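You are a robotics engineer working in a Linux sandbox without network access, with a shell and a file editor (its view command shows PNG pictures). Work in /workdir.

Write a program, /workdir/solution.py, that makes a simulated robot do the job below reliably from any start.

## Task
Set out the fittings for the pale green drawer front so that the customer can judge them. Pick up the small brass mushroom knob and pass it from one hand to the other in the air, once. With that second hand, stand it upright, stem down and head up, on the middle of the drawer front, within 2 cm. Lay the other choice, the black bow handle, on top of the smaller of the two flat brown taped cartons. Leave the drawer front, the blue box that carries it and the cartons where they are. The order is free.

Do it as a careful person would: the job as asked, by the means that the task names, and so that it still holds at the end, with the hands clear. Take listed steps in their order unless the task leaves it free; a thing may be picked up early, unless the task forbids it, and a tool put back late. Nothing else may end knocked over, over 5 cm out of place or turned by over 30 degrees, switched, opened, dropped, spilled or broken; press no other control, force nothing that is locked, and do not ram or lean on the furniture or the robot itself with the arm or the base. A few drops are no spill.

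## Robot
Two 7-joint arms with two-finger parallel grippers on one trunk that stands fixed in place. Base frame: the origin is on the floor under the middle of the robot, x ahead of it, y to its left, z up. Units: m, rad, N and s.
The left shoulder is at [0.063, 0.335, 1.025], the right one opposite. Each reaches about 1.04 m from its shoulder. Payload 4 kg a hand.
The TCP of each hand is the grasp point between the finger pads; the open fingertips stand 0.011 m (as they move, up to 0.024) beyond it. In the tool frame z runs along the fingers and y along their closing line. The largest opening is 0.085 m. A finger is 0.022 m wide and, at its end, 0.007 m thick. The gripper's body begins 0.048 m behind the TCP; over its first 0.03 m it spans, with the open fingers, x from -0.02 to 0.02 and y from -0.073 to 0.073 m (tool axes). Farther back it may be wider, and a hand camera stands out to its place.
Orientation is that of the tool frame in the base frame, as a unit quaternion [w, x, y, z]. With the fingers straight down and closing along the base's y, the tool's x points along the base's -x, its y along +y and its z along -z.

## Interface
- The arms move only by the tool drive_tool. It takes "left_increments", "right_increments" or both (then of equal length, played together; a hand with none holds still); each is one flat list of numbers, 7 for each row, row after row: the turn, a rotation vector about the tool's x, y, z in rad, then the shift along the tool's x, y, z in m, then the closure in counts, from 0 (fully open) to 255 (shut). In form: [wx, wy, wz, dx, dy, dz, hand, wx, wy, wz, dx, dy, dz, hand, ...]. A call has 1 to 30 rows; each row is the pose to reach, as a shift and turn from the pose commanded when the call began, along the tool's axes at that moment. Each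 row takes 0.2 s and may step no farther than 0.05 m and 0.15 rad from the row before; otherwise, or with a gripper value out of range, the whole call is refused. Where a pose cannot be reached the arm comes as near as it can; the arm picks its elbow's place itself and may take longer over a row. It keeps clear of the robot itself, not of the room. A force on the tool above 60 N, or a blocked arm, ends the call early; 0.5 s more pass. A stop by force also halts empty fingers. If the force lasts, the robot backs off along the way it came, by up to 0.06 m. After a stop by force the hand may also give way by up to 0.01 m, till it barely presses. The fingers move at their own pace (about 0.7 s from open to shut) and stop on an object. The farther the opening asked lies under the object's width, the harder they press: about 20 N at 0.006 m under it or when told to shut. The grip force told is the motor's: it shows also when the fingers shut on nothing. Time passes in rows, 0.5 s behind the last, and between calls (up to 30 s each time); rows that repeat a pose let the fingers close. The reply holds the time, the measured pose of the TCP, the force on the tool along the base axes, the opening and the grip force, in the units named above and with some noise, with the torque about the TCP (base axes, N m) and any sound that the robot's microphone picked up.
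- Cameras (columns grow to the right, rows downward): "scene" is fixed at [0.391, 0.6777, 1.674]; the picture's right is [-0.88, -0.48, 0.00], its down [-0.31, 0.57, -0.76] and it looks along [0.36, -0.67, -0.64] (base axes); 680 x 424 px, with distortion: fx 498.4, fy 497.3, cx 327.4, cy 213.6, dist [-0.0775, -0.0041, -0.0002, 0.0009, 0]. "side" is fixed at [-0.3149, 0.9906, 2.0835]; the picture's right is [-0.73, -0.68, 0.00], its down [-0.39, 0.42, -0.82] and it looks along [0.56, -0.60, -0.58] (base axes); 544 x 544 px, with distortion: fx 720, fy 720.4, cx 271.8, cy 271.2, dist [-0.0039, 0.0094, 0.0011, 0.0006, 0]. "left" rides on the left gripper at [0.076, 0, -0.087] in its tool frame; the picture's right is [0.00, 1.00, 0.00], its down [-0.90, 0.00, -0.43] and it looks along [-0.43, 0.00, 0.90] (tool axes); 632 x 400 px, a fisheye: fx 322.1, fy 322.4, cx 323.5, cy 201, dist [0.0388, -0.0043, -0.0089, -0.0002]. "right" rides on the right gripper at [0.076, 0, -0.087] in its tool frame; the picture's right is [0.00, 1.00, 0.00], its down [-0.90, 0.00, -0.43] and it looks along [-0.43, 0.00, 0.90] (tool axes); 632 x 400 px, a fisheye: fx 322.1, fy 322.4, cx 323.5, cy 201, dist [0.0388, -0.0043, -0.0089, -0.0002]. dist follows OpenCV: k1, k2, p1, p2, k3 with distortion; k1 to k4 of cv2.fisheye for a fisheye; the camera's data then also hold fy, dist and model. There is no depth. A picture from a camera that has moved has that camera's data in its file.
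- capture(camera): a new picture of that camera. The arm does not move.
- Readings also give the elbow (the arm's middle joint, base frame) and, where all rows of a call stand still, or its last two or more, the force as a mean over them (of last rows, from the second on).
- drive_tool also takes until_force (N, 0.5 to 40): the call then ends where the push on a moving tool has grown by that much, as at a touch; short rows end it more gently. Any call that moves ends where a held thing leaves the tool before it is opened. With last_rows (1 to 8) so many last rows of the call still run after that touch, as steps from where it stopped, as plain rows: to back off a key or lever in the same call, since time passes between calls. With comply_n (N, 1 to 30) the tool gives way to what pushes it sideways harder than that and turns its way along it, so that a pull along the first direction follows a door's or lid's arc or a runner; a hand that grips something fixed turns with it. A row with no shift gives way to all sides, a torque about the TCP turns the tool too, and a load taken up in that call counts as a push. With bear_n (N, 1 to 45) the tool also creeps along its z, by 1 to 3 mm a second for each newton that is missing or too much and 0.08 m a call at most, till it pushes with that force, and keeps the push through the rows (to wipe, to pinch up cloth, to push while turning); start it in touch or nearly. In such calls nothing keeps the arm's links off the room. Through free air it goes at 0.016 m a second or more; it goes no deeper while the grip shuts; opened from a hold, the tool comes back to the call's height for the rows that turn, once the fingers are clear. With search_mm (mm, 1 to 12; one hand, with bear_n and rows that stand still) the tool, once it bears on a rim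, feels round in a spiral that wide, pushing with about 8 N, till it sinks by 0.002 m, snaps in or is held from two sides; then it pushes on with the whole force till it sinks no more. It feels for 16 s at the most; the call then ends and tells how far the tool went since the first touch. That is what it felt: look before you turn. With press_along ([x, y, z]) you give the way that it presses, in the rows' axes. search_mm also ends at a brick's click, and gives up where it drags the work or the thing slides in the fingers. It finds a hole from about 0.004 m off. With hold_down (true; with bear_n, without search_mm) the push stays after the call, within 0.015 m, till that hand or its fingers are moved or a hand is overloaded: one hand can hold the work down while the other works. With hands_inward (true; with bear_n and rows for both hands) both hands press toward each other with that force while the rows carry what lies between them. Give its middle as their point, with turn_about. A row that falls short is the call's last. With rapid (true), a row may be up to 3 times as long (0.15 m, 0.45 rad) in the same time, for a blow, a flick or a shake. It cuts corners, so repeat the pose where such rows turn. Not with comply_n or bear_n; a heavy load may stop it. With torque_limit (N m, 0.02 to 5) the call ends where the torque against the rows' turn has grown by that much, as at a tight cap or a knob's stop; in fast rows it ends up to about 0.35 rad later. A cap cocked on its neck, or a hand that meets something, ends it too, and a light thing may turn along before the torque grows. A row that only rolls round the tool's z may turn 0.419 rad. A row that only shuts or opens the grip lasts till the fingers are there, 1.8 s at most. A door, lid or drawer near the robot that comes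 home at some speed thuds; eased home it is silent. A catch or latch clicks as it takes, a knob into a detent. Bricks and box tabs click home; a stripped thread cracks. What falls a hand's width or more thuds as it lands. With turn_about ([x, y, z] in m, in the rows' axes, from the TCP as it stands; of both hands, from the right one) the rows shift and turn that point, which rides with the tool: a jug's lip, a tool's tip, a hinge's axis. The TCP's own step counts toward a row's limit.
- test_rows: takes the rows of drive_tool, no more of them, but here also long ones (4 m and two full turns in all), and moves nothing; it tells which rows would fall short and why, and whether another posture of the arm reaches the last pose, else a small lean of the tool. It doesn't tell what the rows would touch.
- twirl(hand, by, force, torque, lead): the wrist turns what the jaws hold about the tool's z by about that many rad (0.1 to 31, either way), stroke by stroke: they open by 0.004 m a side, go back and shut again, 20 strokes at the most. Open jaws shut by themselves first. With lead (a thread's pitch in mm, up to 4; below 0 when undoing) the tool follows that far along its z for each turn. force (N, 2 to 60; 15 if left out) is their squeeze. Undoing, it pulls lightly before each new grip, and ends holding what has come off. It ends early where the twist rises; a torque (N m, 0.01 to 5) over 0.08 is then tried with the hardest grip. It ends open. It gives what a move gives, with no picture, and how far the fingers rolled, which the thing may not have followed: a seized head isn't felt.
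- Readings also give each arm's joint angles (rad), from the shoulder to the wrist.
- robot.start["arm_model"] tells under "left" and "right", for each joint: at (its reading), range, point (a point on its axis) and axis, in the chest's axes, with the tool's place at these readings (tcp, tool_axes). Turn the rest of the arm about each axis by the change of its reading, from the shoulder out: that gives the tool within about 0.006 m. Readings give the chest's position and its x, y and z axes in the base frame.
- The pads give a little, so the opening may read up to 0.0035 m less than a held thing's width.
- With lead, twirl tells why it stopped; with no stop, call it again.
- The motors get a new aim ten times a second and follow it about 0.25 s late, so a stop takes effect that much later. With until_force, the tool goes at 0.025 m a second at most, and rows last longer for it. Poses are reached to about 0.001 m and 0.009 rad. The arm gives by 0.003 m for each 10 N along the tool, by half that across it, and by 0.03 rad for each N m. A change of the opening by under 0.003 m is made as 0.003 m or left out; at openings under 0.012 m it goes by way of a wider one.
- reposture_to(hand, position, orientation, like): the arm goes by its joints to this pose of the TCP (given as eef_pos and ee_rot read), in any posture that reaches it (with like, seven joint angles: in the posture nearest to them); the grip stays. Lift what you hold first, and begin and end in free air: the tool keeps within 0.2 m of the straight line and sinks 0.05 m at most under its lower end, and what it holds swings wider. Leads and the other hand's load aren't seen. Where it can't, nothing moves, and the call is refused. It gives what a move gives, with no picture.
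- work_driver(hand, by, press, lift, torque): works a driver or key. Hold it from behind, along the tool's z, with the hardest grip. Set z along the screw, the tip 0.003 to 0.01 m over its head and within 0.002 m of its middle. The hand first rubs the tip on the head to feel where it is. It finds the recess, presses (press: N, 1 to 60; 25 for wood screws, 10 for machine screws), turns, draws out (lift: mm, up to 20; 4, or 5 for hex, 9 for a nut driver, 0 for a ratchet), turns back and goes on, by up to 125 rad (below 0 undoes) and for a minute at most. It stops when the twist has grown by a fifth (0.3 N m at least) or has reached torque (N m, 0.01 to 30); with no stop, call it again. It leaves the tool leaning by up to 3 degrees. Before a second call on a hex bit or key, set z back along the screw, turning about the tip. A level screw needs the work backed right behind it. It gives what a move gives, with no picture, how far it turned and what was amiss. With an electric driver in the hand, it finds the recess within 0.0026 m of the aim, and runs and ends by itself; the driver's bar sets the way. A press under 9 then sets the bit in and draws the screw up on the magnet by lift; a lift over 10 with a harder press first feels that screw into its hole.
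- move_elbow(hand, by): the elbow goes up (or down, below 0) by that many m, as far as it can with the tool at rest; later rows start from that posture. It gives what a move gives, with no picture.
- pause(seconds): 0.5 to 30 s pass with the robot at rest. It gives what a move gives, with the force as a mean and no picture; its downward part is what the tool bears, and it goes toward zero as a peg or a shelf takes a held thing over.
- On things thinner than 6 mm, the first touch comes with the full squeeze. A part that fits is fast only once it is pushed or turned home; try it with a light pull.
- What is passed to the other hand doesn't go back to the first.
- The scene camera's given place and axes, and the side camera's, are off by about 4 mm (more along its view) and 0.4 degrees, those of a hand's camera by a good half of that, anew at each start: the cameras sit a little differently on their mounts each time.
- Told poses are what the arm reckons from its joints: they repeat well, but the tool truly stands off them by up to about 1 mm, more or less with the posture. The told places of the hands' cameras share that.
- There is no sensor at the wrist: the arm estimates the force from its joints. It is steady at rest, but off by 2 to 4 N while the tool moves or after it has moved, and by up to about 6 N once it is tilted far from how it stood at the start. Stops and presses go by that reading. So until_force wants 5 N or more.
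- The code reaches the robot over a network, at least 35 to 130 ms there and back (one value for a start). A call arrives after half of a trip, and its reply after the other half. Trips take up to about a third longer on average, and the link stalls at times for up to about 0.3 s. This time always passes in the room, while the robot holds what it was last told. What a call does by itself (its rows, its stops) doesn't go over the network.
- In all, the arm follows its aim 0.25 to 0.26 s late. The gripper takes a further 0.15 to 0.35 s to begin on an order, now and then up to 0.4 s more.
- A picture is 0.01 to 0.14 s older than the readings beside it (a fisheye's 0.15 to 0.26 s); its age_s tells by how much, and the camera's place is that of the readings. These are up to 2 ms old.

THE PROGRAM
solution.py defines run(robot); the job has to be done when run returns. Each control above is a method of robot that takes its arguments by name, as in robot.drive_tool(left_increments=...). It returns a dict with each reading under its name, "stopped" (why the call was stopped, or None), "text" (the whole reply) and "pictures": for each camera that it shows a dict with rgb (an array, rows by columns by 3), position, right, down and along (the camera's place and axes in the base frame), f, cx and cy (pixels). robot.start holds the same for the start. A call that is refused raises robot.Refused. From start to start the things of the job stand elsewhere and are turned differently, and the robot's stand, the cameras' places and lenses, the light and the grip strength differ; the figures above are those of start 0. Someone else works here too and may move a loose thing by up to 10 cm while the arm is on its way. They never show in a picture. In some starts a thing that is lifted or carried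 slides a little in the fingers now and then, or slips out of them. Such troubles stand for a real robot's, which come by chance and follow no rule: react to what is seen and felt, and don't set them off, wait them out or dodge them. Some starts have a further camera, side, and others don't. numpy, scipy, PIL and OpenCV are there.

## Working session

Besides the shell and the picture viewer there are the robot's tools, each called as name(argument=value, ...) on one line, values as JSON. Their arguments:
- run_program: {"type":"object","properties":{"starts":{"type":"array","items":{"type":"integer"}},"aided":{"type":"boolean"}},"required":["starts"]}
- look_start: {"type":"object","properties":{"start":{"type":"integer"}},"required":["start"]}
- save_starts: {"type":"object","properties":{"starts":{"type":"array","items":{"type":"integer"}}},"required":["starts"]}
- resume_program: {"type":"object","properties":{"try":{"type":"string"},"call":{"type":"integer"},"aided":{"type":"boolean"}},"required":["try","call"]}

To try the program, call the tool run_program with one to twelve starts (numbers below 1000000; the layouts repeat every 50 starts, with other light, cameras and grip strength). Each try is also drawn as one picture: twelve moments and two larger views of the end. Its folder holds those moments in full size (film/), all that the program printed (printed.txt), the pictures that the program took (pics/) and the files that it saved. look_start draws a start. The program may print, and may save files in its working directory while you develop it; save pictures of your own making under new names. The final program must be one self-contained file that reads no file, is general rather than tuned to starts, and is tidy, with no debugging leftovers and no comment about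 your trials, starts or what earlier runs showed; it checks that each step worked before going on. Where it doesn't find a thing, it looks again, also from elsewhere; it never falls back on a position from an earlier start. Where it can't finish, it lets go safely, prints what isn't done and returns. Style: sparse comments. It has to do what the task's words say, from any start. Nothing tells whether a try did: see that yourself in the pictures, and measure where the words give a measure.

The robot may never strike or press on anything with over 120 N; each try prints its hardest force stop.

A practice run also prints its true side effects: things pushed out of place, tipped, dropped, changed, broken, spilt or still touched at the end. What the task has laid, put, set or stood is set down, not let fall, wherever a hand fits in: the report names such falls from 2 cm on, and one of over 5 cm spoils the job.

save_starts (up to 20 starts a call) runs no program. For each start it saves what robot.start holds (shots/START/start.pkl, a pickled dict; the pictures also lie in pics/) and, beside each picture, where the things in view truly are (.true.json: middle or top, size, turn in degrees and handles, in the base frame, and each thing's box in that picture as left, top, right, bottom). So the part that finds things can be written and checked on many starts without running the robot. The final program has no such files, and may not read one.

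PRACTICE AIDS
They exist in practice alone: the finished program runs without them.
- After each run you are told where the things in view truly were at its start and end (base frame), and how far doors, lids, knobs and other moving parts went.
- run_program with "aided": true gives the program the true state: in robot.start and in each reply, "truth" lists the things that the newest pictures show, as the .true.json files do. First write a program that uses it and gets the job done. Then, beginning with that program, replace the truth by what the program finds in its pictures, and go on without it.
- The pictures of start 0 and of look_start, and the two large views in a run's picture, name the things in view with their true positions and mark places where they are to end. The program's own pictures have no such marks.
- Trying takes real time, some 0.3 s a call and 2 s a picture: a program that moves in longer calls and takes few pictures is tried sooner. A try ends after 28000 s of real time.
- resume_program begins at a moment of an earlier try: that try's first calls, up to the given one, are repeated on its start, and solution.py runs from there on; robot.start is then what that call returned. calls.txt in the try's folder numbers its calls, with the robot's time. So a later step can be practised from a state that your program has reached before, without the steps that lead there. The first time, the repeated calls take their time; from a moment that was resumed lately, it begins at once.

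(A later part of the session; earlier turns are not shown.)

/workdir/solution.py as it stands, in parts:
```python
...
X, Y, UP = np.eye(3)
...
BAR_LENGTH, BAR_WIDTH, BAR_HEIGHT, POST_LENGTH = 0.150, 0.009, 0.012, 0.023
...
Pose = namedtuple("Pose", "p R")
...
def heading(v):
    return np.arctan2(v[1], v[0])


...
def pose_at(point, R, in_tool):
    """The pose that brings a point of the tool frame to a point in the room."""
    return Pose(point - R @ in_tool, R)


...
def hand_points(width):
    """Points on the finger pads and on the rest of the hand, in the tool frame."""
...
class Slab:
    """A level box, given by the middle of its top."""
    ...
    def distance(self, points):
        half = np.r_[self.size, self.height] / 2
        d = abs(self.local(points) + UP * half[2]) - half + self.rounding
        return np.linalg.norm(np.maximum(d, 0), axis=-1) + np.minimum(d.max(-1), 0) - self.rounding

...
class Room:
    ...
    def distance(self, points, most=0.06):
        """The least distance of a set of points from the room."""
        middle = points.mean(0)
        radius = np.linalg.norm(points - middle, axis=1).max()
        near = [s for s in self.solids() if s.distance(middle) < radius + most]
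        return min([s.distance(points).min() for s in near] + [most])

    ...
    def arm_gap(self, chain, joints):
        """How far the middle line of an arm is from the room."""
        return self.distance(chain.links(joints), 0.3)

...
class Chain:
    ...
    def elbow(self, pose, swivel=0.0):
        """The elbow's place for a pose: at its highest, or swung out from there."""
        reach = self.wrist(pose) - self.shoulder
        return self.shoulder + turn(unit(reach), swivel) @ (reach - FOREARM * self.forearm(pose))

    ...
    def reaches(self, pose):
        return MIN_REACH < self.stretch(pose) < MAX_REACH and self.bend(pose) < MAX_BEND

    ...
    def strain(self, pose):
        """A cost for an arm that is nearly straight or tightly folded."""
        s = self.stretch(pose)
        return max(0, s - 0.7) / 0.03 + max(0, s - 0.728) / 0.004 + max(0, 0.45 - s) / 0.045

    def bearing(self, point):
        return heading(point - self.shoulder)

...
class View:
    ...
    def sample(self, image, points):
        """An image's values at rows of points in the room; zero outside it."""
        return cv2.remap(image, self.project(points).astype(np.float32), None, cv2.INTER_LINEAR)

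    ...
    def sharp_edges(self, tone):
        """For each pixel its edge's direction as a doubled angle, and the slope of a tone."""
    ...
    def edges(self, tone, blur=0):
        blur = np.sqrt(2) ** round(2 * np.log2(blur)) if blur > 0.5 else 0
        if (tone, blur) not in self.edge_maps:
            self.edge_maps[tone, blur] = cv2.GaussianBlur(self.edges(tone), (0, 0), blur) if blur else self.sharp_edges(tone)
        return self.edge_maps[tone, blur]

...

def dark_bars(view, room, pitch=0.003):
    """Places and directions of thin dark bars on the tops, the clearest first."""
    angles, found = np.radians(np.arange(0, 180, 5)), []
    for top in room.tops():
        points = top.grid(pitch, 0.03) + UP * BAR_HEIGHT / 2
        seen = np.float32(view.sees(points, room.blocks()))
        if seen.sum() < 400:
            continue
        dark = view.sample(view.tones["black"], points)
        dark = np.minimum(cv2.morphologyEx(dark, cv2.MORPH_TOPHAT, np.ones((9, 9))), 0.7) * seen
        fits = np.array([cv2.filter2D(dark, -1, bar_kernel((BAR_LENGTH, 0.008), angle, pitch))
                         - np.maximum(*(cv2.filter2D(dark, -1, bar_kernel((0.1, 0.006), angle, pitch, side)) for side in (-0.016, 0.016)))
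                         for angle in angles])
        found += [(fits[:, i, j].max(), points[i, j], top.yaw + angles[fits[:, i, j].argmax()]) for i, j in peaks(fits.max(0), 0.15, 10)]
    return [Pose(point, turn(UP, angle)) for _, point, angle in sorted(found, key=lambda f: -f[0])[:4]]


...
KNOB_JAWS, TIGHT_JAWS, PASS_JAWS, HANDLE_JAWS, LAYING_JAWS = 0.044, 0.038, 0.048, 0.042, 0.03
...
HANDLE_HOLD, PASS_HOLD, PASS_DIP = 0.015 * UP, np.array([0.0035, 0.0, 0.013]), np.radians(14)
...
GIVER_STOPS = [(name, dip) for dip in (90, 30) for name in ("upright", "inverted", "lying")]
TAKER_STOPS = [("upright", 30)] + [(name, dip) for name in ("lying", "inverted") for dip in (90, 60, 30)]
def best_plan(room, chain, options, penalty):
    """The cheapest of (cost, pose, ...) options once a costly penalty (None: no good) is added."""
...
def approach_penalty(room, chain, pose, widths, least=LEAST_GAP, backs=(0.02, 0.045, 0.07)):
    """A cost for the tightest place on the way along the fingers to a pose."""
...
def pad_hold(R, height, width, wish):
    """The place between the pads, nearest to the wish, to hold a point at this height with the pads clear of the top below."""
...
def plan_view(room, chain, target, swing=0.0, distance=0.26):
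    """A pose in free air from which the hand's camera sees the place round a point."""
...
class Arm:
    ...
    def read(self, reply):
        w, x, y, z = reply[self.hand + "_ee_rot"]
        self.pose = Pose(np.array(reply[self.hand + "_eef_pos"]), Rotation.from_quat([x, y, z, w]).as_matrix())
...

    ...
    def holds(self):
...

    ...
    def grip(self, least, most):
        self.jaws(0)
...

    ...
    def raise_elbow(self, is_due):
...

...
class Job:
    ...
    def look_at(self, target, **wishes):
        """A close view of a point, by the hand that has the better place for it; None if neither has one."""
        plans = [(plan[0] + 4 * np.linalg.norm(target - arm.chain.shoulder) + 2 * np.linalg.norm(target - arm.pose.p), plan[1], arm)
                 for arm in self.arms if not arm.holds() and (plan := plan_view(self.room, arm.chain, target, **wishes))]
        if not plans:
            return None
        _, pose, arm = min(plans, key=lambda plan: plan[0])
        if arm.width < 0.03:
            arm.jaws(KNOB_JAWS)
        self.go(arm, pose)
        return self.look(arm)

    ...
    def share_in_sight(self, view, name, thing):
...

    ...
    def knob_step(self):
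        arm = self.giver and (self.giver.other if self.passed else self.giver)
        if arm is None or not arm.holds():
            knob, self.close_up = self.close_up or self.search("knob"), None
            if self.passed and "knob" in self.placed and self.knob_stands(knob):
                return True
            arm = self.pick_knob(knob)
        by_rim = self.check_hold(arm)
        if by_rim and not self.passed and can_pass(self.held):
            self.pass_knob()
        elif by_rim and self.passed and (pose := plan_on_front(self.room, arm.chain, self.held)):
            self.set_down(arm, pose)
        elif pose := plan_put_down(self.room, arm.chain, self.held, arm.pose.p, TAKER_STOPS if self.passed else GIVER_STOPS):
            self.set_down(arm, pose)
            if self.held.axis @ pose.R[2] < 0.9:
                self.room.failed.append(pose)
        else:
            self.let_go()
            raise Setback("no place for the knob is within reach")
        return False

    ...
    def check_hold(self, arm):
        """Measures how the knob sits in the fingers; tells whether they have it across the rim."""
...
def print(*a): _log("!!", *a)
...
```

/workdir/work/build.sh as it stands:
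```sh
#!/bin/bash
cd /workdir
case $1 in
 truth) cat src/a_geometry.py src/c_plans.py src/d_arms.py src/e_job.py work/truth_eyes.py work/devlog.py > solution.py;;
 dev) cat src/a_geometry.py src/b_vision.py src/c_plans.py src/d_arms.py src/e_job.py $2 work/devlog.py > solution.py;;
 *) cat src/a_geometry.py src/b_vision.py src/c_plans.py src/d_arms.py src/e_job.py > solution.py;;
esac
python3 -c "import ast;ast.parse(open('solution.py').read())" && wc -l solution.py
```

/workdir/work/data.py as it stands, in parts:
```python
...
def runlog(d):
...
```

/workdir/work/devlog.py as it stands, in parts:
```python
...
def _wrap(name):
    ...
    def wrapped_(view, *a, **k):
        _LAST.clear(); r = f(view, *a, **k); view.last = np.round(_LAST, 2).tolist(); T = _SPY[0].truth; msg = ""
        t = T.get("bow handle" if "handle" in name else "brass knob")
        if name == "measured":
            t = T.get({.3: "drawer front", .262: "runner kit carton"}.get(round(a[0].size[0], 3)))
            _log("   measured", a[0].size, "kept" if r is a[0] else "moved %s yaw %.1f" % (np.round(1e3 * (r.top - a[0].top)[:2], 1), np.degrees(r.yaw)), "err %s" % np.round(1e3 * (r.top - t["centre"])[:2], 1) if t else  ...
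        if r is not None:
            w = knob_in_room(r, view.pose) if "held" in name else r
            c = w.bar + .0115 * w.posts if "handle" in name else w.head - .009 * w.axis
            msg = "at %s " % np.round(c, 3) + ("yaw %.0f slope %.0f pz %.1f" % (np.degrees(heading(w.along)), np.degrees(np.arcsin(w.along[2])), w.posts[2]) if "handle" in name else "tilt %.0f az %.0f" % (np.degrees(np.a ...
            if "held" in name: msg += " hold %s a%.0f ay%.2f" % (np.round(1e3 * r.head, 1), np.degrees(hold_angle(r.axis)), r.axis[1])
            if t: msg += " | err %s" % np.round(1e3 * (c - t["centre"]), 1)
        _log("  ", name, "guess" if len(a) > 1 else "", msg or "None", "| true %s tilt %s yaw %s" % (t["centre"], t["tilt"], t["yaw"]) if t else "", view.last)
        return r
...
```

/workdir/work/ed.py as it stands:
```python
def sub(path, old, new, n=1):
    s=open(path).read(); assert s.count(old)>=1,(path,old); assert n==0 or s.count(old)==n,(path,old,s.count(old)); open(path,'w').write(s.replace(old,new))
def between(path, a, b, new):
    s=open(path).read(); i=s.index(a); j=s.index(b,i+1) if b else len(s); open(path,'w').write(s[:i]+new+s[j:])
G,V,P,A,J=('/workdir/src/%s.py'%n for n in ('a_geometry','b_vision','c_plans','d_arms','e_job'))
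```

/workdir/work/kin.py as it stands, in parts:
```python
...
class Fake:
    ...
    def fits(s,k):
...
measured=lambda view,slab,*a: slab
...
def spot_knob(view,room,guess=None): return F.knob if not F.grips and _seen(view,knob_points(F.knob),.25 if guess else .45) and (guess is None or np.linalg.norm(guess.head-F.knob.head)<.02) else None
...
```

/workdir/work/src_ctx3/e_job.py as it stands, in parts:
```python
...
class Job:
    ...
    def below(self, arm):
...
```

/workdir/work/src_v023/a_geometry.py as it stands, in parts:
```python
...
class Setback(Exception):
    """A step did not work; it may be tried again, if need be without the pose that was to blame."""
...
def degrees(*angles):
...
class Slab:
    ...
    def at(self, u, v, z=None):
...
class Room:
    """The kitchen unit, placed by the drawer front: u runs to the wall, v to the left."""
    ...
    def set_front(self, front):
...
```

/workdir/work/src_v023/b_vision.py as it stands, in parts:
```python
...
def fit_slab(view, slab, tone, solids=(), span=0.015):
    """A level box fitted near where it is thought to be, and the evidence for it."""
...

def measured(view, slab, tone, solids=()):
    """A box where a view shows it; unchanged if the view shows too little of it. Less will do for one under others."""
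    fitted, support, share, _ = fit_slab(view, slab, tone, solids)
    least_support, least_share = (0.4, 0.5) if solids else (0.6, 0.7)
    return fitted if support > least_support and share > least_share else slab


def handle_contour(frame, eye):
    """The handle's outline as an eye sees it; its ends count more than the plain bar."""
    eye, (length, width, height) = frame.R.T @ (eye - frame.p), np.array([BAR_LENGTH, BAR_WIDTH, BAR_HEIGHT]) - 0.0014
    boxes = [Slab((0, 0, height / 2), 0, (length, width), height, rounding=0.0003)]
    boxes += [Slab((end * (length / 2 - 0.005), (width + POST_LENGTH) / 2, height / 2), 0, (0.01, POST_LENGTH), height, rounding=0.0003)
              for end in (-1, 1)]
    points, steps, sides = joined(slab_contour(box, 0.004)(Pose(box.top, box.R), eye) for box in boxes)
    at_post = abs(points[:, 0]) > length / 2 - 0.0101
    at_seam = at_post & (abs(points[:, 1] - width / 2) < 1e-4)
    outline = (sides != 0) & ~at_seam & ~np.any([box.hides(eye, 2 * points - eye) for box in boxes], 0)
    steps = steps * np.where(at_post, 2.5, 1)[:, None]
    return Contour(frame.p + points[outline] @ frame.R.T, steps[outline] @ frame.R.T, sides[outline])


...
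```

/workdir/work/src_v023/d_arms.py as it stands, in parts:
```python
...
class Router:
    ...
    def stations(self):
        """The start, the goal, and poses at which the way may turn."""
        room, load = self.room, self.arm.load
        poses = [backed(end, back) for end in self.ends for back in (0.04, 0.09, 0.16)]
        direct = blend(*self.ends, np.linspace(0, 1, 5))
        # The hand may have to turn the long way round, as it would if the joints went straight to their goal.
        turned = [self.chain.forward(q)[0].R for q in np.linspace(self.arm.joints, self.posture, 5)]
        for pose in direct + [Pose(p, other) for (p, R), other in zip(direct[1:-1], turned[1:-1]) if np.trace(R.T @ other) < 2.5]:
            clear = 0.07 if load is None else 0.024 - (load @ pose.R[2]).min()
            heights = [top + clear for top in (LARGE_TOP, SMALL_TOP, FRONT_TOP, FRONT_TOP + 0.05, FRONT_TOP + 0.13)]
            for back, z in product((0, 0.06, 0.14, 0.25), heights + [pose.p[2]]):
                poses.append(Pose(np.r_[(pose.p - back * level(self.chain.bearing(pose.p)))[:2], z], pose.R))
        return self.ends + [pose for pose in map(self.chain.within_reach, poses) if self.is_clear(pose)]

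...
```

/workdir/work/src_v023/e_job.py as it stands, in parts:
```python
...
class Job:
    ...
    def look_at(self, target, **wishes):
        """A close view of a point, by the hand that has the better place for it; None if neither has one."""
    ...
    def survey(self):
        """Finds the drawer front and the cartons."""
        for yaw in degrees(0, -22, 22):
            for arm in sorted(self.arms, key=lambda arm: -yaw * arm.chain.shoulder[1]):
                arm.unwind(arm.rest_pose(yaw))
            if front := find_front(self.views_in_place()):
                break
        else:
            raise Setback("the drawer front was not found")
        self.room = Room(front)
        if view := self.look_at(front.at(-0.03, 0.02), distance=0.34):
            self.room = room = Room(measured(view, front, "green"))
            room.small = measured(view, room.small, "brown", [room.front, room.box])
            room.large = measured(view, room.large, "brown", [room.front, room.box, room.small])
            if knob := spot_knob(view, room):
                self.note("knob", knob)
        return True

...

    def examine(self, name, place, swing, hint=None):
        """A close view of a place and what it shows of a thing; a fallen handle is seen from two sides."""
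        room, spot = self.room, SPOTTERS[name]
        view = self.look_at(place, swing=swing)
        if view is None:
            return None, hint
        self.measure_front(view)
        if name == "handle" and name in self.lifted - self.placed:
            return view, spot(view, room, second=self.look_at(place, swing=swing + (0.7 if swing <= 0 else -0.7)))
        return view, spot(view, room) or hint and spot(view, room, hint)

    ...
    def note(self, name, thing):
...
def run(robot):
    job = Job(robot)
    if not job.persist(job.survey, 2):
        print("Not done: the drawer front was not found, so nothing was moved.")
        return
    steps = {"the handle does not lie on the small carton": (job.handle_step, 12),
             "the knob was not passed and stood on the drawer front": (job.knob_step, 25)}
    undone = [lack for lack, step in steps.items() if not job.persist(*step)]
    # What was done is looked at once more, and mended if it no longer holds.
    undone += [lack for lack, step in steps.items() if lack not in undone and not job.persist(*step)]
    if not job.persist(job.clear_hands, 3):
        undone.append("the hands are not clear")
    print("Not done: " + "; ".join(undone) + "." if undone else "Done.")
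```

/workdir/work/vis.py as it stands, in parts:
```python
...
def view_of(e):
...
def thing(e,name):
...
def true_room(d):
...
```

View /tmp/c24.png

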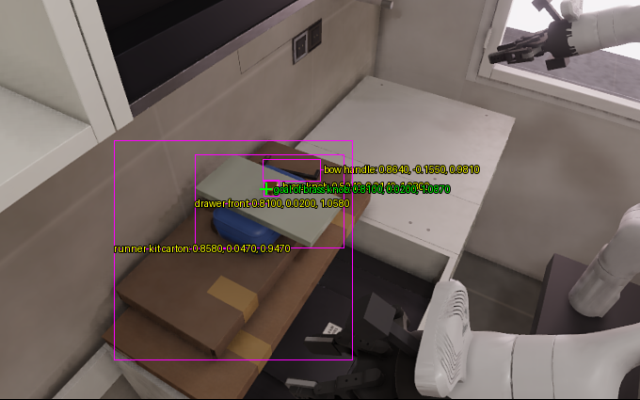

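```bash
cd /workdir; work/build.sh final; python3 -m pyflakes solution.py 2>&1 | head; python3 - <<'E'
import ast,re,collections
s=open('/workdir/solution.py').read(); t=ast.parse(s)
names=collections.Counter(re.findall(r'[A-Za-z_]\w*',s))
for n in ast.walk(t):
    if isinstance(n,(ast.FunctionDef,ast.ClassDef)) and names[n.name]<2: print('unused def',n.name)
    if isinstance(n,ast.Name) and isinstance(n.ctx,ast.Store) and names[n.id]<2: print('unused name',n.id,n.lineno)
    if isinstance(n,ast.Attribute) and isinstance(n.ctx,ast.Store) and names[n.attr]<2: print('unused attr',n.attr)
for f in ast.walk(t):
    if isinstance(f,ast.FunctionDef):
        loads={n.id for n in ast.walk(f) if isinstance(n,ast.Name) and isinstance(n.ctx,ast.Load)}
        for a in f.args.args:
            if a.arg not in loads and a.arg!='self': print('unused arg',f.name,a.arg)
        for n in ast.walk(f):
            if isinstance(n,ast.Name) and isinstance(n.ctx,ast.Store) and n.id not in loads and n.id!='_': print('unused local',f.name,n.id)
print(max(map(len,s.split('\n'))), sum(len(l)>130 for l in s.split('\n')))
print([l.strip() for l in s.split('\n') if '#' in l])
E
```

```text
1824 solution.py
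python3.13: No module named pyflakes
unused def run
unused local stations room
144 14
['# Sizes of the things and heights of their tops, in m.', "# The knob's outline as (radius, height), from the middle of the head's rim.", "(-0.43, 0.075, COUNTER_TOP, (0.07, 0.57), 0.87),  # the oven's front", '(-0.11, 0.8, COUNTER_TOP, (0.62, 0.88), 0.87),  # the open cabinet beside it', '(0.44, 0, 2.5, (0.5, 4), 2.5), (0, -1.2, 2.5, (4, 0.5), 2.5),  # walls', '(0.02, 0.4, 2.5, (0.4, 1.9), 1.0), (0.09, -0.8, 1.3, (0.23, 0.33), 0.06))]  # wall cabinets, pipes', '# Seeing', '# Depth shows only in the size of the outline, so a small change of it is not believed.', '# From close by the ends may be out of sight, so only the place across the bar is measured.', '# Edges of a pad, in mm from the middle of its tip, and whether the picture gets darker or lighter across them.', '# Planning', '# Motion', '# The hand may have to turn the long way round, as it would if the joints went straight to their goal.', '# From rest it reaches straight out first: a turn with the upper arm upright winds up the shoulder.', '# The job', '# Looking and moving', '# Picking up and setting down', '# The handle', '# The knob', '# What was done is looked at once more, and mended if it no longer holds.']
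```

```bash
cd /workdir; for d in runs/016* runs/017* runs/018* runs/021* runs/023*; do echo $(basename $d) $(grep -m3 "measured" $d/dev.txt | sed 's/.*\] kept.*/KEPT/; s/.*moved.*/ok/' | tr '\n' ' '); done | awk '{k=$2" "$3" "$4; c[k]++; l[k]=l[k]" "$1} END{for(k in c) print k, c[k], (c[k]<25?l[k]:"")}'; cat work/vis.py | head -60
```

```text
ok ok ok 60 
import sys,time; sys.path.insert(0,'/workdir/work')
from data import *
from geo import load
exec(open('/workdir/src/a_geometry.py').read()+open('/workdir/src/b_vision.py').read()+open('/workdir/src/c_plans.py').read())
np.set_printoptions(linewidth=200,suppress=True,precision=3)
class A:
    def __init__(s,r,h):
        w,x,y,z=r[h+'_ee_rot']; s.hand=h; s.pose=Pose(np.array(r[h+'_eef_pos']),Rotation.from_quat([x,y,z,w]).as_matrix()); s.width=r[h+'_gripper_width']
@lru_cache(None)
def eyes_of(d):
    pics={p.split('000_')[1][:-4]:loadpic(p) for p in glob.glob(d+'/pics/000_*.png')}
    n=int(d.split('start')[1]); s,th=load(n%50)
    if os.path.exists(d+'/start.pkl'): s=pickle.load(open(d+'/start.pkl','rb'))
    else: assert n<50
    return Eyes(dict(s,pictures=pics or s['pictures']),[A(s,h) for h in HANDS]),th
def view_of(e):
    pic=loadpic(e['png']); ey,th=eyes_of(e['run'])
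    return ey.hand_view(pic,A(e,e['camera'])) if e['camera'] in HANDS else View(pic)
def thing(e,name):
    t=[t for t in e['truth'] or [] if t['name']==name]; return t[0] if t else None
def true_room(d):
    D=eyes_of(d)[1]['drawer front']; return Room(Slab((*D['centre'][:2],FRONT_TOP),np.radians(D['yaw']),FRONT_SIZE,.018))
def entries(*pats):
    return [e for p in pats for d in sorted(glob.glob('/workdir/runs/%s*'%p)) if os.path.exists(d+'/log.pkl') for e in runlog(d)]
def crop(e,v,at,size,contours=(),px=210,text=''):
    im=cv2.imread(e['png']); c=v.project(at); h=v.pixels(size,at); sc=px/(2*h)
    M=np.array([[sc,0,px/2-sc*c[0]],[0,sc,px/2-sc*c[1]]]); im=cv2.warpAffine(im,M,(px,px),flags=cv2.INTER_CUBIC)
    im=np.clip(im*(1.0 if im.mean()>90 else 90/max(im.mean(),30)),0,255).astype(np.uint8)
    for ct in contours:
        for p,s in zip(v.project(ct.points),ct.sides): cv2.circle(im,tuple(np.rint((M@[*p,1])*16).astype(int).tolist()),12,(255,255,0) if s else (255,0,255),-1,cv2.LINE_AA,4)
    cv2.putText(im,'%s:%d %s'%(e['run'].split('runs/')[1].replace('_start','/'),e['n'],text),(2,12),0,.38,(0,255,255),1); return im
def true_handle(t):
    a=level(np.radians(t['yaw'])); n=np.cross(UP,a); return Handle(np.array(t['centre'])-.0115*n,a,n)
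```

```bash
cd /workdir/work; export OMP_NUM_THREADS=1; cat > t47.py <<'E'
from vis import *
rows=[]
for d in sorted(glob.glob('/workdir/runs/01[678]*')+glob.glob('/workdir/runs/02[13]*')):
    es=[e for e in runlog(d) if 'look_at<survey' in e['who']]
    if not es: continue
    e=es[0]; v=view_of(e); r=true_room(d)
    f=fit_slab(v,r.front,'green'); s=fit_slab(v,r.small,'brown',[r.front,r.box]); l=fit_slab(v,r.large,'brown',[r.front,r.box,s[0]])
    rows.append([*f[1:3],*s[1:3],*l[1:3]])
rows=np.array(rows); print(len(rows)); print(np.percentile(rows,[0,5,50,100],axis=0))
E
python3 t47.py
```

```text
60
[[1.044 1.    0.483 0.601 0.825 0.52 ]
 [1.073 1.    0.496 0.641 0.876 0.541]
 [1.183 1.    0.568 0.692 0.937 0.562]
 [1.307 1.    0.628 0.721 0.992 0.653]]
```

```bash
cd /workdir/work; cat > e47.py <<'E'
from ed import *
between(V, 'def measured(view', 'def handle_contour', '''def measured(view, slab, tone, solids=()):
    """A box where a view shows it; None if the view shows too little of it. Less will do for one under others."""
    fitted, support, share, _ = fit_slab(view, slab, tone, solids)
    least_support, least_share = (0.4, 0.4) if solids else (0.6, 0.7)
    return fitted if support > least_support and share > least_share else None


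def measured_room(view, front):
    """The room with the drawer front and the cartons where a close view shows them, or None."""
    if not (front := measured(view, front, "green")):
        return None
    room = Room(front)
    room.small = measured(view, room.small, "brown", [room.front, room.box])
    room.large = room.small and measured(view, room.large, "brown", [room.front, room.box, room.small])
    return room if room.large else None


''')
between(J, '''        if view := self.look_at(front.at(-0.03''', '    def examine', '''        for swing in degrees(0, 30, -30):
            view = self.look_at(front.at(-0.03, 0.02), swing=swing, distance=0.34)
            if view and (room := measured_room(view, front)):
                self.room = room
                if knob := spot_knob(view, room):
                    self.note("knob", knob)
                return True
        raise Setback("the cartons were not found")

    def measure_front(self, view):
        if np.linalg.norm(view.eye - self.room.front.top) < 0.42 and (front := measured(view, self.room.front, "green")):
            self.room.set_front(front)

''')
sub(J, 'Not done: the drawer front was not found, so nothing was moved.', 'Not done: the drawer front and its cartons were not found, so nothing was moved.')
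sub(A, '''        room, load = self.room, self.arm.load
        poses = [backed''', '''        load = self.arm.load
        poses = [backed''')
sub('devlog.py', '''"kept" if r is a[0] else "moved %s yaw %.1f" % (np.round(1e3 * (r.top - a[0].top)[:2], 1), np.degrees(r.yaw)), "err %s" % np.round(1e3 * (r.top - t["centre"])[:2], 1) if t else ""''', '''"kept" if r is None else "moved %s yaw %.1f" % (np.round(1e3 * (r.top - a[0].top)[:2], 1), np.degrees(r.yaw)), "err %s" % np.round(1e3 * (r.top - t["centre"])[:2], 1) if t and r else ""''')
E
python3 e47.py; cd ..; work/build.sh final; awk 'length>130{print FILENAME": "FNR": "$0}' src/*.py; grep -n "measured" work/kin.py
```

```text
1835 solution.py
src/b_vision.py: 119:         parts.append((rings[k][seen], around[seen] * KNOB_OUTLINE[k, 0], (normals[k - 1] + normals[k])[seen], (before != after)[seen]))
src/b_vision.py: 245:     boxes += [Slab((end * (length / 2 - 0.005), (width + POST_LENGTH) / 2, height / 2), 0, (0.01, POST_LENGTH), height, rounding=0.0003)
src/b_vision.py: 266:                          - np.maximum(*(cv2.filter2D(dark, -1, bar_kernel((0.1, 0.006), angle, pitch, side)) for side in (-0.016, 0.016)))
src/b_vision.py: 268:         found += [(fits[:, i, j].max(), points[i, j], top.yaw + angles[fits[:, i, j].argmax()]) for i, j in peaks(fits.max(0), 0.15, 10)]
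src/b_vision.py: 286:     darks = [cv2.GaussianBlur(np.minimum(cv2.morphologyEx(view.tones["black"], cv2.MORPH_TOPHAT, np.ones((31, 31))), 0.7) * view.open,
src/c_plans.py: 92:         grips = [(heading(knob.axis) + skew, dip, 0, 12 * abs(wrapped(skew, np.pi)), knob.head - 0.008 * abs(np.sin(skew)) * knob.axis)
src/c_plans.py: 155:         if plan := best_plan(room, chain, options, lambda pose, jaws: approach_penalty(room, chain, pose, (jaws, KNOB_WIDTH), least)):
src/c_plans.py: 172:     plan = best_plan(room, chain, options, lambda pose: approach_penalty(room, chain, pose, (KNOB_JAWS, KNOB_WIDTH), backs=(0.02, 0.05)))
src/c_plans.py: 201:             regrips = [(abs(swing), pose_at(head, aim(chain.bearing(point) + swing, dip), AXIAL_HOLD)) for swing in degrees(*range(-90, 91, 6))]
src/c_plans.py: 277:         height = held.bar @ axes[2] - min((outline @ axes[2]).min(), (np.vstack(hand_points(LAYING_JAWS)) @ axes[2]).min() - 0.0015)
src/c_plans.py: 284:     return best_plan(room, chain, options, lambda pose: approach_penalty(room, chain, shifted(pose, 0.002 * UP), (LAYING_JAWS, BAR_WIDTH)))
src/d_arms.py: 218:         self.raise_elbow(lambda elbow, highest: room.distance(elbow[None], 0.3) < min(0.12, room.distance(highest[None], 0.3) - 0.05))
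src/e_job.py: 32:         plans = [(plan[0] + 4 * np.linalg.norm(target - arm.chain.shoulder) + 2 * np.linalg.norm(target - arm.pose.p), plan[1], arm)
src/e_job.py: 118:             if thing and not (view and np.linalg.norm(thing[0] - view.eye) < 0.35 and self.share_in_sight(view, name, thing) > 0.7):
87:measured=lambda view,slab,*a: slab
```

```bash
cd /workdir; awk 'length>120{print substr(FILENAME,5,1)": "$0}' src/*.py
```

```text
a:         return np.max([top.top[2] * ((top.inset(points) > 0) & (top.top[2] < points[..., 2] + 0.005)) for top in self.tops()], 0)
a:         heights = np.array([self.height_under(points + radius * level(self.yaw + a)) for a in degrees(45, 135, 225, 315)])
b:             self.edge_maps[tone, blur] = cv2.GaussianBlur(self.edges(tone), (0, 0), blur) if blur else self.sharp_edges(tone)
b:         parts.append((rings[k][seen], around[seen] * KNOB_OUTLINE[k, 0], (normals[k - 1] + normals[k])[seen], (before != after)[seen]))
b:         inside, around = (cv2.filter2D(green, -1, bar_kernel((length + rim, width + rim), angle, pitch)) for rim in (0, 0.05))
b:     boxes += [Slab((end * (length / 2 - 0.005), (width + POST_LENGTH) / 2, height / 2), 0, (0.01, POST_LENGTH), height, rounding=0.0003)
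b:                          - np.maximum(*(cv2.filter2D(dark, -1, bar_kernel((0.1, 0.006), angle, pitch, side)) for side in (-0.016, 0.016)))
b:         found += [(fits[:, i, j].max(), points[i, j], top.yaw + angles[fits[:, i, j].argmax()]) for i, j in peaks(fits.max(0), 0.15, 10)]
b:     darks = [cv2.GaussianBlur(np.minimum(cv2.morphologyEx(view.tones["black"], cv2.MORPH_TOPHAT, np.ones((31, 31))), 0.7) * view.open,
b:         lines = np.array([(tip + np.linspace(a, b, 8) / 1000) * (1, side, 1) for side in (1, -1) for a, b, _ in self.PAD_EDGES])
c:     return max(lifts, key=lambda lift: min(0.005, *(room.gap(step, width, load) for step in blend(pose, lift, (0.5, 1)))))
c:     """The place between the pads, nearest to the wish, to hold a point at this height with the pads clear of the top below."""
c:         grips = [(heading(knob.axis) + skew, dip, 0, 12 * abs(wrapped(skew, np.pi)), knob.head - 0.008 * abs(np.sin(skew)) * knob.axis)
c:     options = [(cost + 2 * (jaws < KNOB_JAWS), pose, jaws) for cost, pose in options for jaws in (KNOB_JAWS, TIGHT_JAWS)]
c:         if plan := best_plan(room, chain, options, lambda pose, jaws: approach_penalty(room, chain, pose, (jaws, KNOB_WIDTH), least)):
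c:                 options.append((chain.strain(pose) + 20 * abs(lean) + 400 * short + 2 * (1 - np.cos(azimuth - bearing)), pose))
c:     plan = best_plan(room, chain, options, lambda pose: approach_penalty(room, chain, pose, (KNOB_JAWS, KNOB_WIDTH), backs=(0.02, 0.05)))
c:             regrips = [(abs(swing), pose_at(head, aim(chain.bearing(point) + swing, dip), AXIAL_HOLD)) for swing in degrees(*range(-90, 91, 6))]
c:         for side, skew, dip in product((0, np.pi), degrees(0, -15, 15, -30, 30, -42, 42), np.radians(np.arange(30, 101, 5))):
c:             if chain.reaches(pose := pose_at(point + 0.002 * UP, R, pad_hold(R, height + 0.0012, BAR_WIDTH, HANDLE_HOLD))):
c:                 cost = chain.strain(pose) + 8 * abs(skew) + 150 * abs(station) - 2 * np.cos(azimuth - chain.bearing(point)) - dip
c:     """The pose that lays a held handle well inside the free part of a top; one with its posts down is tipped on its side."""
c:         height = held.bar @ axes[2] - min((outline @ axes[2]).min(), (np.vstack(hand_points(LAYING_JAWS)) @ axes[2]).min() - 0.0015)
c:     return best_plan(room, chain, options, lambda pose: approach_penalty(room, chain, shifted(pose, 0.002 * UP), (LAYING_JAWS, BAR_WIDTH)))
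c:     """Lays the handle on the small carton or, if this grip can't, on the counter where the arm can take it at any slant."""
c:     return Slab(R @ np.r_[(low + high)[:2] / 2, high[2] + 0.002], heading(thing.along), (high - low)[:2], (high - low)[2] + 0.008)
d:         for pose in direct + [Pose(p, other) for (p, R), other in zip(direct[1:-1], turned[1:-1]) if np.trace(R.T @ other) < 2.5]:
d:             n = len(steps) if room.distance(swing) > 0.055 else max(1, int((room.arm_gap(self.chain, self.joints) - 0.05) / 0.04))
d:         self.raise_elbow(lambda elbow, highest: room.distance(elbow[None], 0.3) < min(0.12, room.distance(highest[None], 0.3) - 0.05))
e:         plans = [(plan[0] + 4 * np.linalg.norm(target - arm.chain.shoulder) + 2 * np.linalg.norm(target - arm.pose.p), plan[1], arm)
e:                  for arm in self.arms if not arm.holds() and (plan := plan_view(self.room, arm.chain, target, **wishes))]
e:         if np.linalg.norm(view.eye - self.room.front.top) < 0.42 and (front := measured(view, self.room.front, "green")):
e:             if thing and not (view and np.linalg.norm(thing[0] - view.eye) < 0.35 and self.share_in_sight(view, name, thing) > 0.7):
e:         elif pose := plan_put_down(self.room, arm.chain, self.held, arm.pose.p, TAKER_STOPS if self.passed else GIVER_STOPS):
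```

```bash
cd /workdir/work; cp ../solution.py /tmp/before.py; cat > e48.py <<'E'
from ed import *
def wrap(path, marker, *cuts):
    """break the one line holding marker before each (text, indent) cut"""
    L=open(path).read().split('\n'); i=[k for k,l in enumerate(L) if marker in l]; assert len(i)==1,(marker,i); i=i[0]
    rest=L[i]; out=[]
    for text,anchor in cuts:
        k=rest.index(text); first=out[0] if out else rest
        out.append(rest[:k].rstrip()); rest=' '*(first.index(anchor)+len(anchor))+rest[k:]
    L[i:i+1]=out+[rest]; open(path,'w').write('\n'.join(L))
wrap(G,'return np.max([top.top[2] *',('for top in','np.max(['))
wrap(G,'heights = np.array([self.height_under',('for a in','np.array(['))
sub(V,'''            self.edge_maps[tone, blur] = cv2.GaussianBlur(self.edges(tone), (0, 0), blur) if blur else self.sharp_edges(tone)
''','''            self.edge_maps[tone, blur] = (cv2.GaussianBlur(self.edges(tone), (0, 0), blur) if blur
                                          else self.sharp_edges(tone))
''')
wrap(V,'parts.append((rings[k][seen]',('(normals[k - 1] +','parts.append(('))
wrap(V,'inside, around = (cv2',('for rim in','around = ('))
wrap(V,'boxes += [Slab((end *',('height, rounding','[Slab('))
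sub(V,'''height, rounding=0.0003)
              for end in (-1, 1)]''','''height, rounding=0.0003) for end in (-1, 1)]''')
wrap(V,'- np.maximum(*(cv2.filter2D',('for side in','np.maximum(*('))
wrap(V,'found += [(fits[:, i, j]',('for i, j in','found += ['))
sub(V,'''    darks = [cv2.GaussianBlur(np.minimum(cv2.morphologyEx(view.tones["black"], cv2.MORPH_TOPHAT, np.ones((31, 31))), 0.7) * view.open,
                              (0, 0), 3) for view in views]
''','''    darks = [cv2.GaussianBlur(thin_parts(view.tones["black"], 31) * view.open, (0, 0), 3) for view in views]
''')
sub(V,'''        dark = view.sample(view.tones["black"], points)
        dark = np.minimum(cv2.morphologyEx(dark, cv2.MORPH_TOPHAT, np.ones((9, 9))), 0.7) * seen
''','''        dark = thin_parts(view.sample(view.tones["black"], points), 9) * seen
''')
sub(V,'''def dark_bars(''','''def thin_parts(image, width):
    return np.minimum(cv2.morphologyEx(image, cv2.MORPH_TOPHAT, np.ones((width, width))), 0.7)


def dark_bars(''')
wrap(V,'lines = np.array([(tip +',('for side in','np.array(['))
wrap(P,'return max(lifts, key',('for step in','0.005, *('))
sub(P,'"""The place between the pads, nearest to the wish, to hold a point at this height with the pads clear of the top below."""','"""Where the pads can hold a point at this height and stay clear of the top below, nearest to the wish."""')
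wrap(P,'grips = [(heading(knob.axis) + skew',('knob.head - 0.008','grips = [('))
wrap(P,'options = [(cost + 2 * (jaws <',('for cost, pose','options = ['))
wrap(P,'if plan := best_plan(room, chain, options, lambda pose, jaws',('lambda pose','best_plan('))
sub(P,'''                options.append((chain.strain(pose) + 20 * abs(lean) + 400 * short + 2 * (1 - np.cos(azimuth - bearing)), pose))
''','''                cost = chain.strain(pose) + 20 * abs(lean) + 400 * short + 2 * (1 - np.cos(azimuth - bearing))
                options.append((cost, pose))
''')
wrap(P,'plan = best_plan(room, chain, options, lambda pose: approach',('lambda pose','best_plan('))
wrap(P,'regrips = [(abs(swing)',('for swing in','regrips = ['))
wrap(P,'for side, skew, dip in product',('np.radians(np.arange(30','product('))
sub(P,'''            if chain.reaches(pose := pose_at(point + 0.002 * UP, R, pad_hold(R, height + 0.0012, BAR_WIDTH, HANDLE_HOLD))):
                cost = chain.strain(pose) + 8 * abs(skew) + 150 * abs(station) - 2 * np.cos(azimuth - chain.bearing(point)) - dip
''','''            pose = pose_at(point + 0.002 * UP, R, pad_hold(R, height + 0.0012, BAR_WIDTH, HANDLE_HOLD))
            if chain.reaches(pose):
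                cost = (chain.strain(pose) + 8 * abs(skew) + 150 * abs(station)
                        - 2 * np.cos(azimuth - chain.bearing(point)) - dip)
''')
sub(P,'"""The pose that lays a held handle well inside the free part of a top; one with its posts down is tipped on its side."""','"""The pose that lays a held handle well inside the free part of a top; with its posts down it is tipped over."""')
sub(P,'''        height = held.bar @ axes[2] - min((outline @ axes[2]).min(), (np.vstack(hand_points(LAYING_JAWS)) @ axes[2]).min() - 0.0015)
''','''        lowest = min((outline @ axes[2]).min(), (np.vstack(hand_points(LAYING_JAWS)) @ axes[2]).min() - 0.0015)
        height = held.bar @ axes[2] - lowest
''')
wrap(P,'return best_plan(room, chain, options, lambda pose: approach_penalty(room, chain, shifted',('lambda pose','best_plan('))
sub(P,'''"""Lays the handle on the small carton or, if this grip can't, on the counter where the arm can take it at any slant."""''','''"""Lays the handle on the small carton or, if this grip can't, on the counter for a new grip."""''')
wrap(P,'return Slab(R @ np.r_[(low',('(high - low)[:2], (high','Slab('))
sub(A,'''        for pose in direct + [Pose(p, other) for (p, R), other in zip(direct[1:-1], turned[1:-1]) if np.trace(R.T @ other) < 2.5]:
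''','''        round_about = [Pose(p, S) for (p, R), S in zip(direct[1:-1], turned[1:-1]) if np.trace(R.T @ S) < 2.5]
        for pose in direct + round_about:
''')
sub(A,'''            n = len(steps) if room.distance(swing) > 0.055 else max(1, int((room.arm_gap(self.chain, self.joints) - 0.05) / 0.04))
''','''            leeway = room.arm_gap(self.chain, self.joints) - 0.05
            n = len(steps) if room.distance(swing) > 0.055 else max(1, int(leeway / 0.04))
''')
sub(A,'''        self.raise_elbow(lambda elbow, highest: room.distance(elbow[None], 0.3) < min(0.12, room.distance(highest[None], 0.3) - 0.05))
''','''        def is_due(elbow, highest):
            return room.distance(elbow[None], 0.3) < min(0.12, room.distance(highest[None], 0.3) - 0.05)

        self.raise_elbow(is_due)
''')
between(J,'        plans = [(plan[0] + 4','        if not plans','''        plans = []
        for arm in self.arms:
            if not arm.holds() and (plan := plan_view(self.room, arm.chain, target, **wishes)):
                far = 4 * np.linalg.norm(target - arm.chain.shoulder) + 2 * np.linalg.norm(target - arm.pose.p)
                plans.append((plan[0] + far, plan[1], arm))
''')
sub(J,'''        if np.linalg.norm(view.eye - self.room.front.top) < 0.42 and (front := measured(view, self.room.front, "green")):
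''','''        is_close = np.linalg.norm(view.eye - self.room.front.top) < 0.42
        if is_close and (front := measured(view, self.room.front, "green")):
''')
sub(J,'''            if thing and not (view and np.linalg.norm(thing[0] - view.eye) < 0.35 and self.share_in_sight(view, name, thing) > 0.7):
''','''            is_close = thing and view and np.linalg.norm(thing[0] - view.eye) < 0.35
            if thing and not (is_close and self.share_in_sight(view, name, thing) > 0.7):
''')
sub(J,'''        by_rim = self.check_hold(arm)
        if by_rim and not self.passed and can_pass''','''        by_rim, stops = self.check_hold(arm), TAKER_STOPS if self.passed else GIVER_STOPS
        if by_rim and not self.passed and can_pass''')
sub(J,'arm.pose.p, TAKER_STOPS if self.passed else GIVER_STOPS):','arm.pose.p, stops):')
E
python3 e48.py; cd ..; work/build.sh final; awk 'length>120' solution.py; diff /tmp/before.py solution.py | grep '^>' | head -90
```

```text
1868 solution.py
>         return np.max([top.top[2] * ((top.inset(points) > 0) & (top.top[2] < points[..., 2] + 0.005))
>                        for top in self.tops()], 0)
>         heights = np.array([self.height_under(points + radius * level(self.yaw + a))
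>                             for a in degrees(45, 135, 225, 315)])
>             self.edge_maps[tone, blur] = (cv2.GaussianBlur(self.edges(tone), (0, 0), blur) if blur
>                                           else self.sharp_edges(tone))
>         parts.append((rings[k][seen], around[seen] * KNOB_OUTLINE[k, 0],
>                       (normals[k - 1] + normals[k])[seen], (before != after)[seen]))
>         inside, around = (cv2.filter2D(green, -1, bar_kernel((length + rim, width + rim), angle, pitch))
>                           for rim in (0, 0.05))
>     boxes += [Slab((end * (length / 2 - 0.005), (width + POST_LENGTH) / 2, height / 2), 0, (0.01, POST_LENGTH),
>                    height, rounding=0.0003) for end in (-1, 1)]
> def thin_parts(image, width):
>     return np.minimum(cv2.morphologyEx(image, cv2.MORPH_TOPHAT, np.ones((width, width))), 0.7)
> 
> 
>         dark = thin_parts(view.sample(view.tones["black"], points), 9) * seen
>                          - np.maximum(*(cv2.filter2D(dark, -1, bar_kernel((0.1, 0.006), angle, pitch, side))
>                                         for side in (-0.016, 0.016)))
>         found += [(fits[:, i, j].max(), points[i, j], top.yaw + angles[fits[:, i, j].argmax()])
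>                   for i, j in peaks(fits.max(0), 0.15, 10)]
>     darks = [cv2.GaussianBlur(thin_parts(view.tones["black"], 31) * view.open, (0, 0), 3) for view in views]
>         lines = np.array([(tip + np.linspace(a, b, 8) / 1000) * (1, side, 1)
>                           for side in (1, -1) for a, b, _ in self.PAD_EDGES])
>     return max(lifts, key=lambda lift: min(0.005, *(room.gap(step, width, load)
>                                                     for step in blend(pose, lift, (0.5, 1)))))
>     """Where the pads can hold a point at this height and stay clear of the top below, nearest to the wish."""
>         grips = [(heading(knob.axis) + skew, dip, 0, 12 * abs(wrapped(skew, np.pi)),
>                   knob.head - 0.008 * abs(np.sin(skew)) * knob.axis)
>     options = [(cost + 2 * (jaws < KNOB_JAWS), pose, jaws)
>                for cost, pose in options for jaws in (KNOB_JAWS, TIGHT_JAWS)]
>         if plan := best_plan(room, chain, options,
>                              lambda pose, jaws: approach_penalty(room, chain, pose, (jaws, KNOB_WIDTH), least)):
>                 cost = chain.strain(pose) + 20 * abs(lean) + 400 * short + 2 * (1 - np.cos(azimuth - bearing))
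>                 options.append((cost, pose))
>     plan = best_plan(room, chain, options,
>                      lambda pose: approach_penalty(room, chain, pose, (KNOB_JAWS, KNOB_WIDTH), backs=(0.02, 0.05)))
>             regrips = [(abs(swing), pose_at(head, aim(chain.bearing(point) + swing, dip), AXIAL_HOLD))
>                        for swing in degrees(*range(-90, 91, 6))]
>         for side, skew, dip in product((0, np.pi), degrees(0, -15, 15, -30, 30, -42, 42),
>                                        np.radians(np.arange(30, 101, 5))):
>             pose = pose_at(point + 0.002 * UP, R, pad_hold(R, height + 0.0012, BAR_WIDTH, HANDLE_HOLD))
>             if chain.reaches(pose):
>                 cost = (chain.strain(pose) + 8 * abs(skew) + 150 * abs(station)
>                         - 2 * np.cos(azimuth - chain.bearing(point)) - dip)
>     """The pose that lays a held handle well inside the free part of a top; with its posts down it is tipped over."""
>         lowest = min((outline @ axes[2]).min(), (np.vstack(hand_points(LAYING_JAWS)) @ axes[2]).min() - 0.0015)
>         height = held.bar @ axes[2] - lowest
>     return best_plan(room, chain, options,
>                      lambda pose: approach_penalty(room, chain, shifted(pose, 0.002 * UP), (LAYING_JAWS, BAR_WIDTH)))
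>     """Lays the handle on the small carton or, if this grip can't, on the counter for a new grip."""
>     return Slab(R @ np.r_[(low + high)[:2] / 2, high[2] + 0.002], heading(thing.along),
>                 (high - low)[:2], (high - low)[2] + 0.008)
>         round_about = [Pose(p, S) for (p, R), S in zip(direct[1:-1], turned[1:-1]) if np.trace(R.T @ S) < 2.5]
>         for pose in direct + round_about:
>             leeway = room.arm_gap(self.chain, self.joints) - 0.05
>             n = len(steps) if room.distance(swing) > 0.055 else max(1, int(leeway / 0.04))
>         def is_due(elbow, highest):
>             return room.distance(elbow[None], 0.3) < min(0.12, room.distance(highest[None], 0.3) - 0.05)
> 
>         self.raise_elbow(is_due)
>         plans = []
>         for arm in self.arms:
>             if not arm.holds() and (plan := plan_view(self.room, arm.chain, target, **wishes)):
>                 far = 4 * np.linalg.norm(target - arm.chain.shoulder) + 2 * np.linalg.norm(target - arm.pose.p)
>                 plans.append((plan[0] + far, plan[1], arm))
>         is_close = np.linalg.norm(view.eye - self.room.front.top) < 0.42
>         if is_close and (front := measured(view, self.room.front, "green")):
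>             is_close = thing and view and np.linalg.norm(thing[0] - view.eye) < 0.35
>             if thing and not (is_close and self.share_in_sight(view, name, thing) > 0.7):
>         by_rim, stops = self.check_hold(arm), TAKER_STOPS if self.passed else GIVER_STOPS
>         elif pose := plan_put_down(self.room, arm.chain, self.held, arm.pose.p, stops):
```

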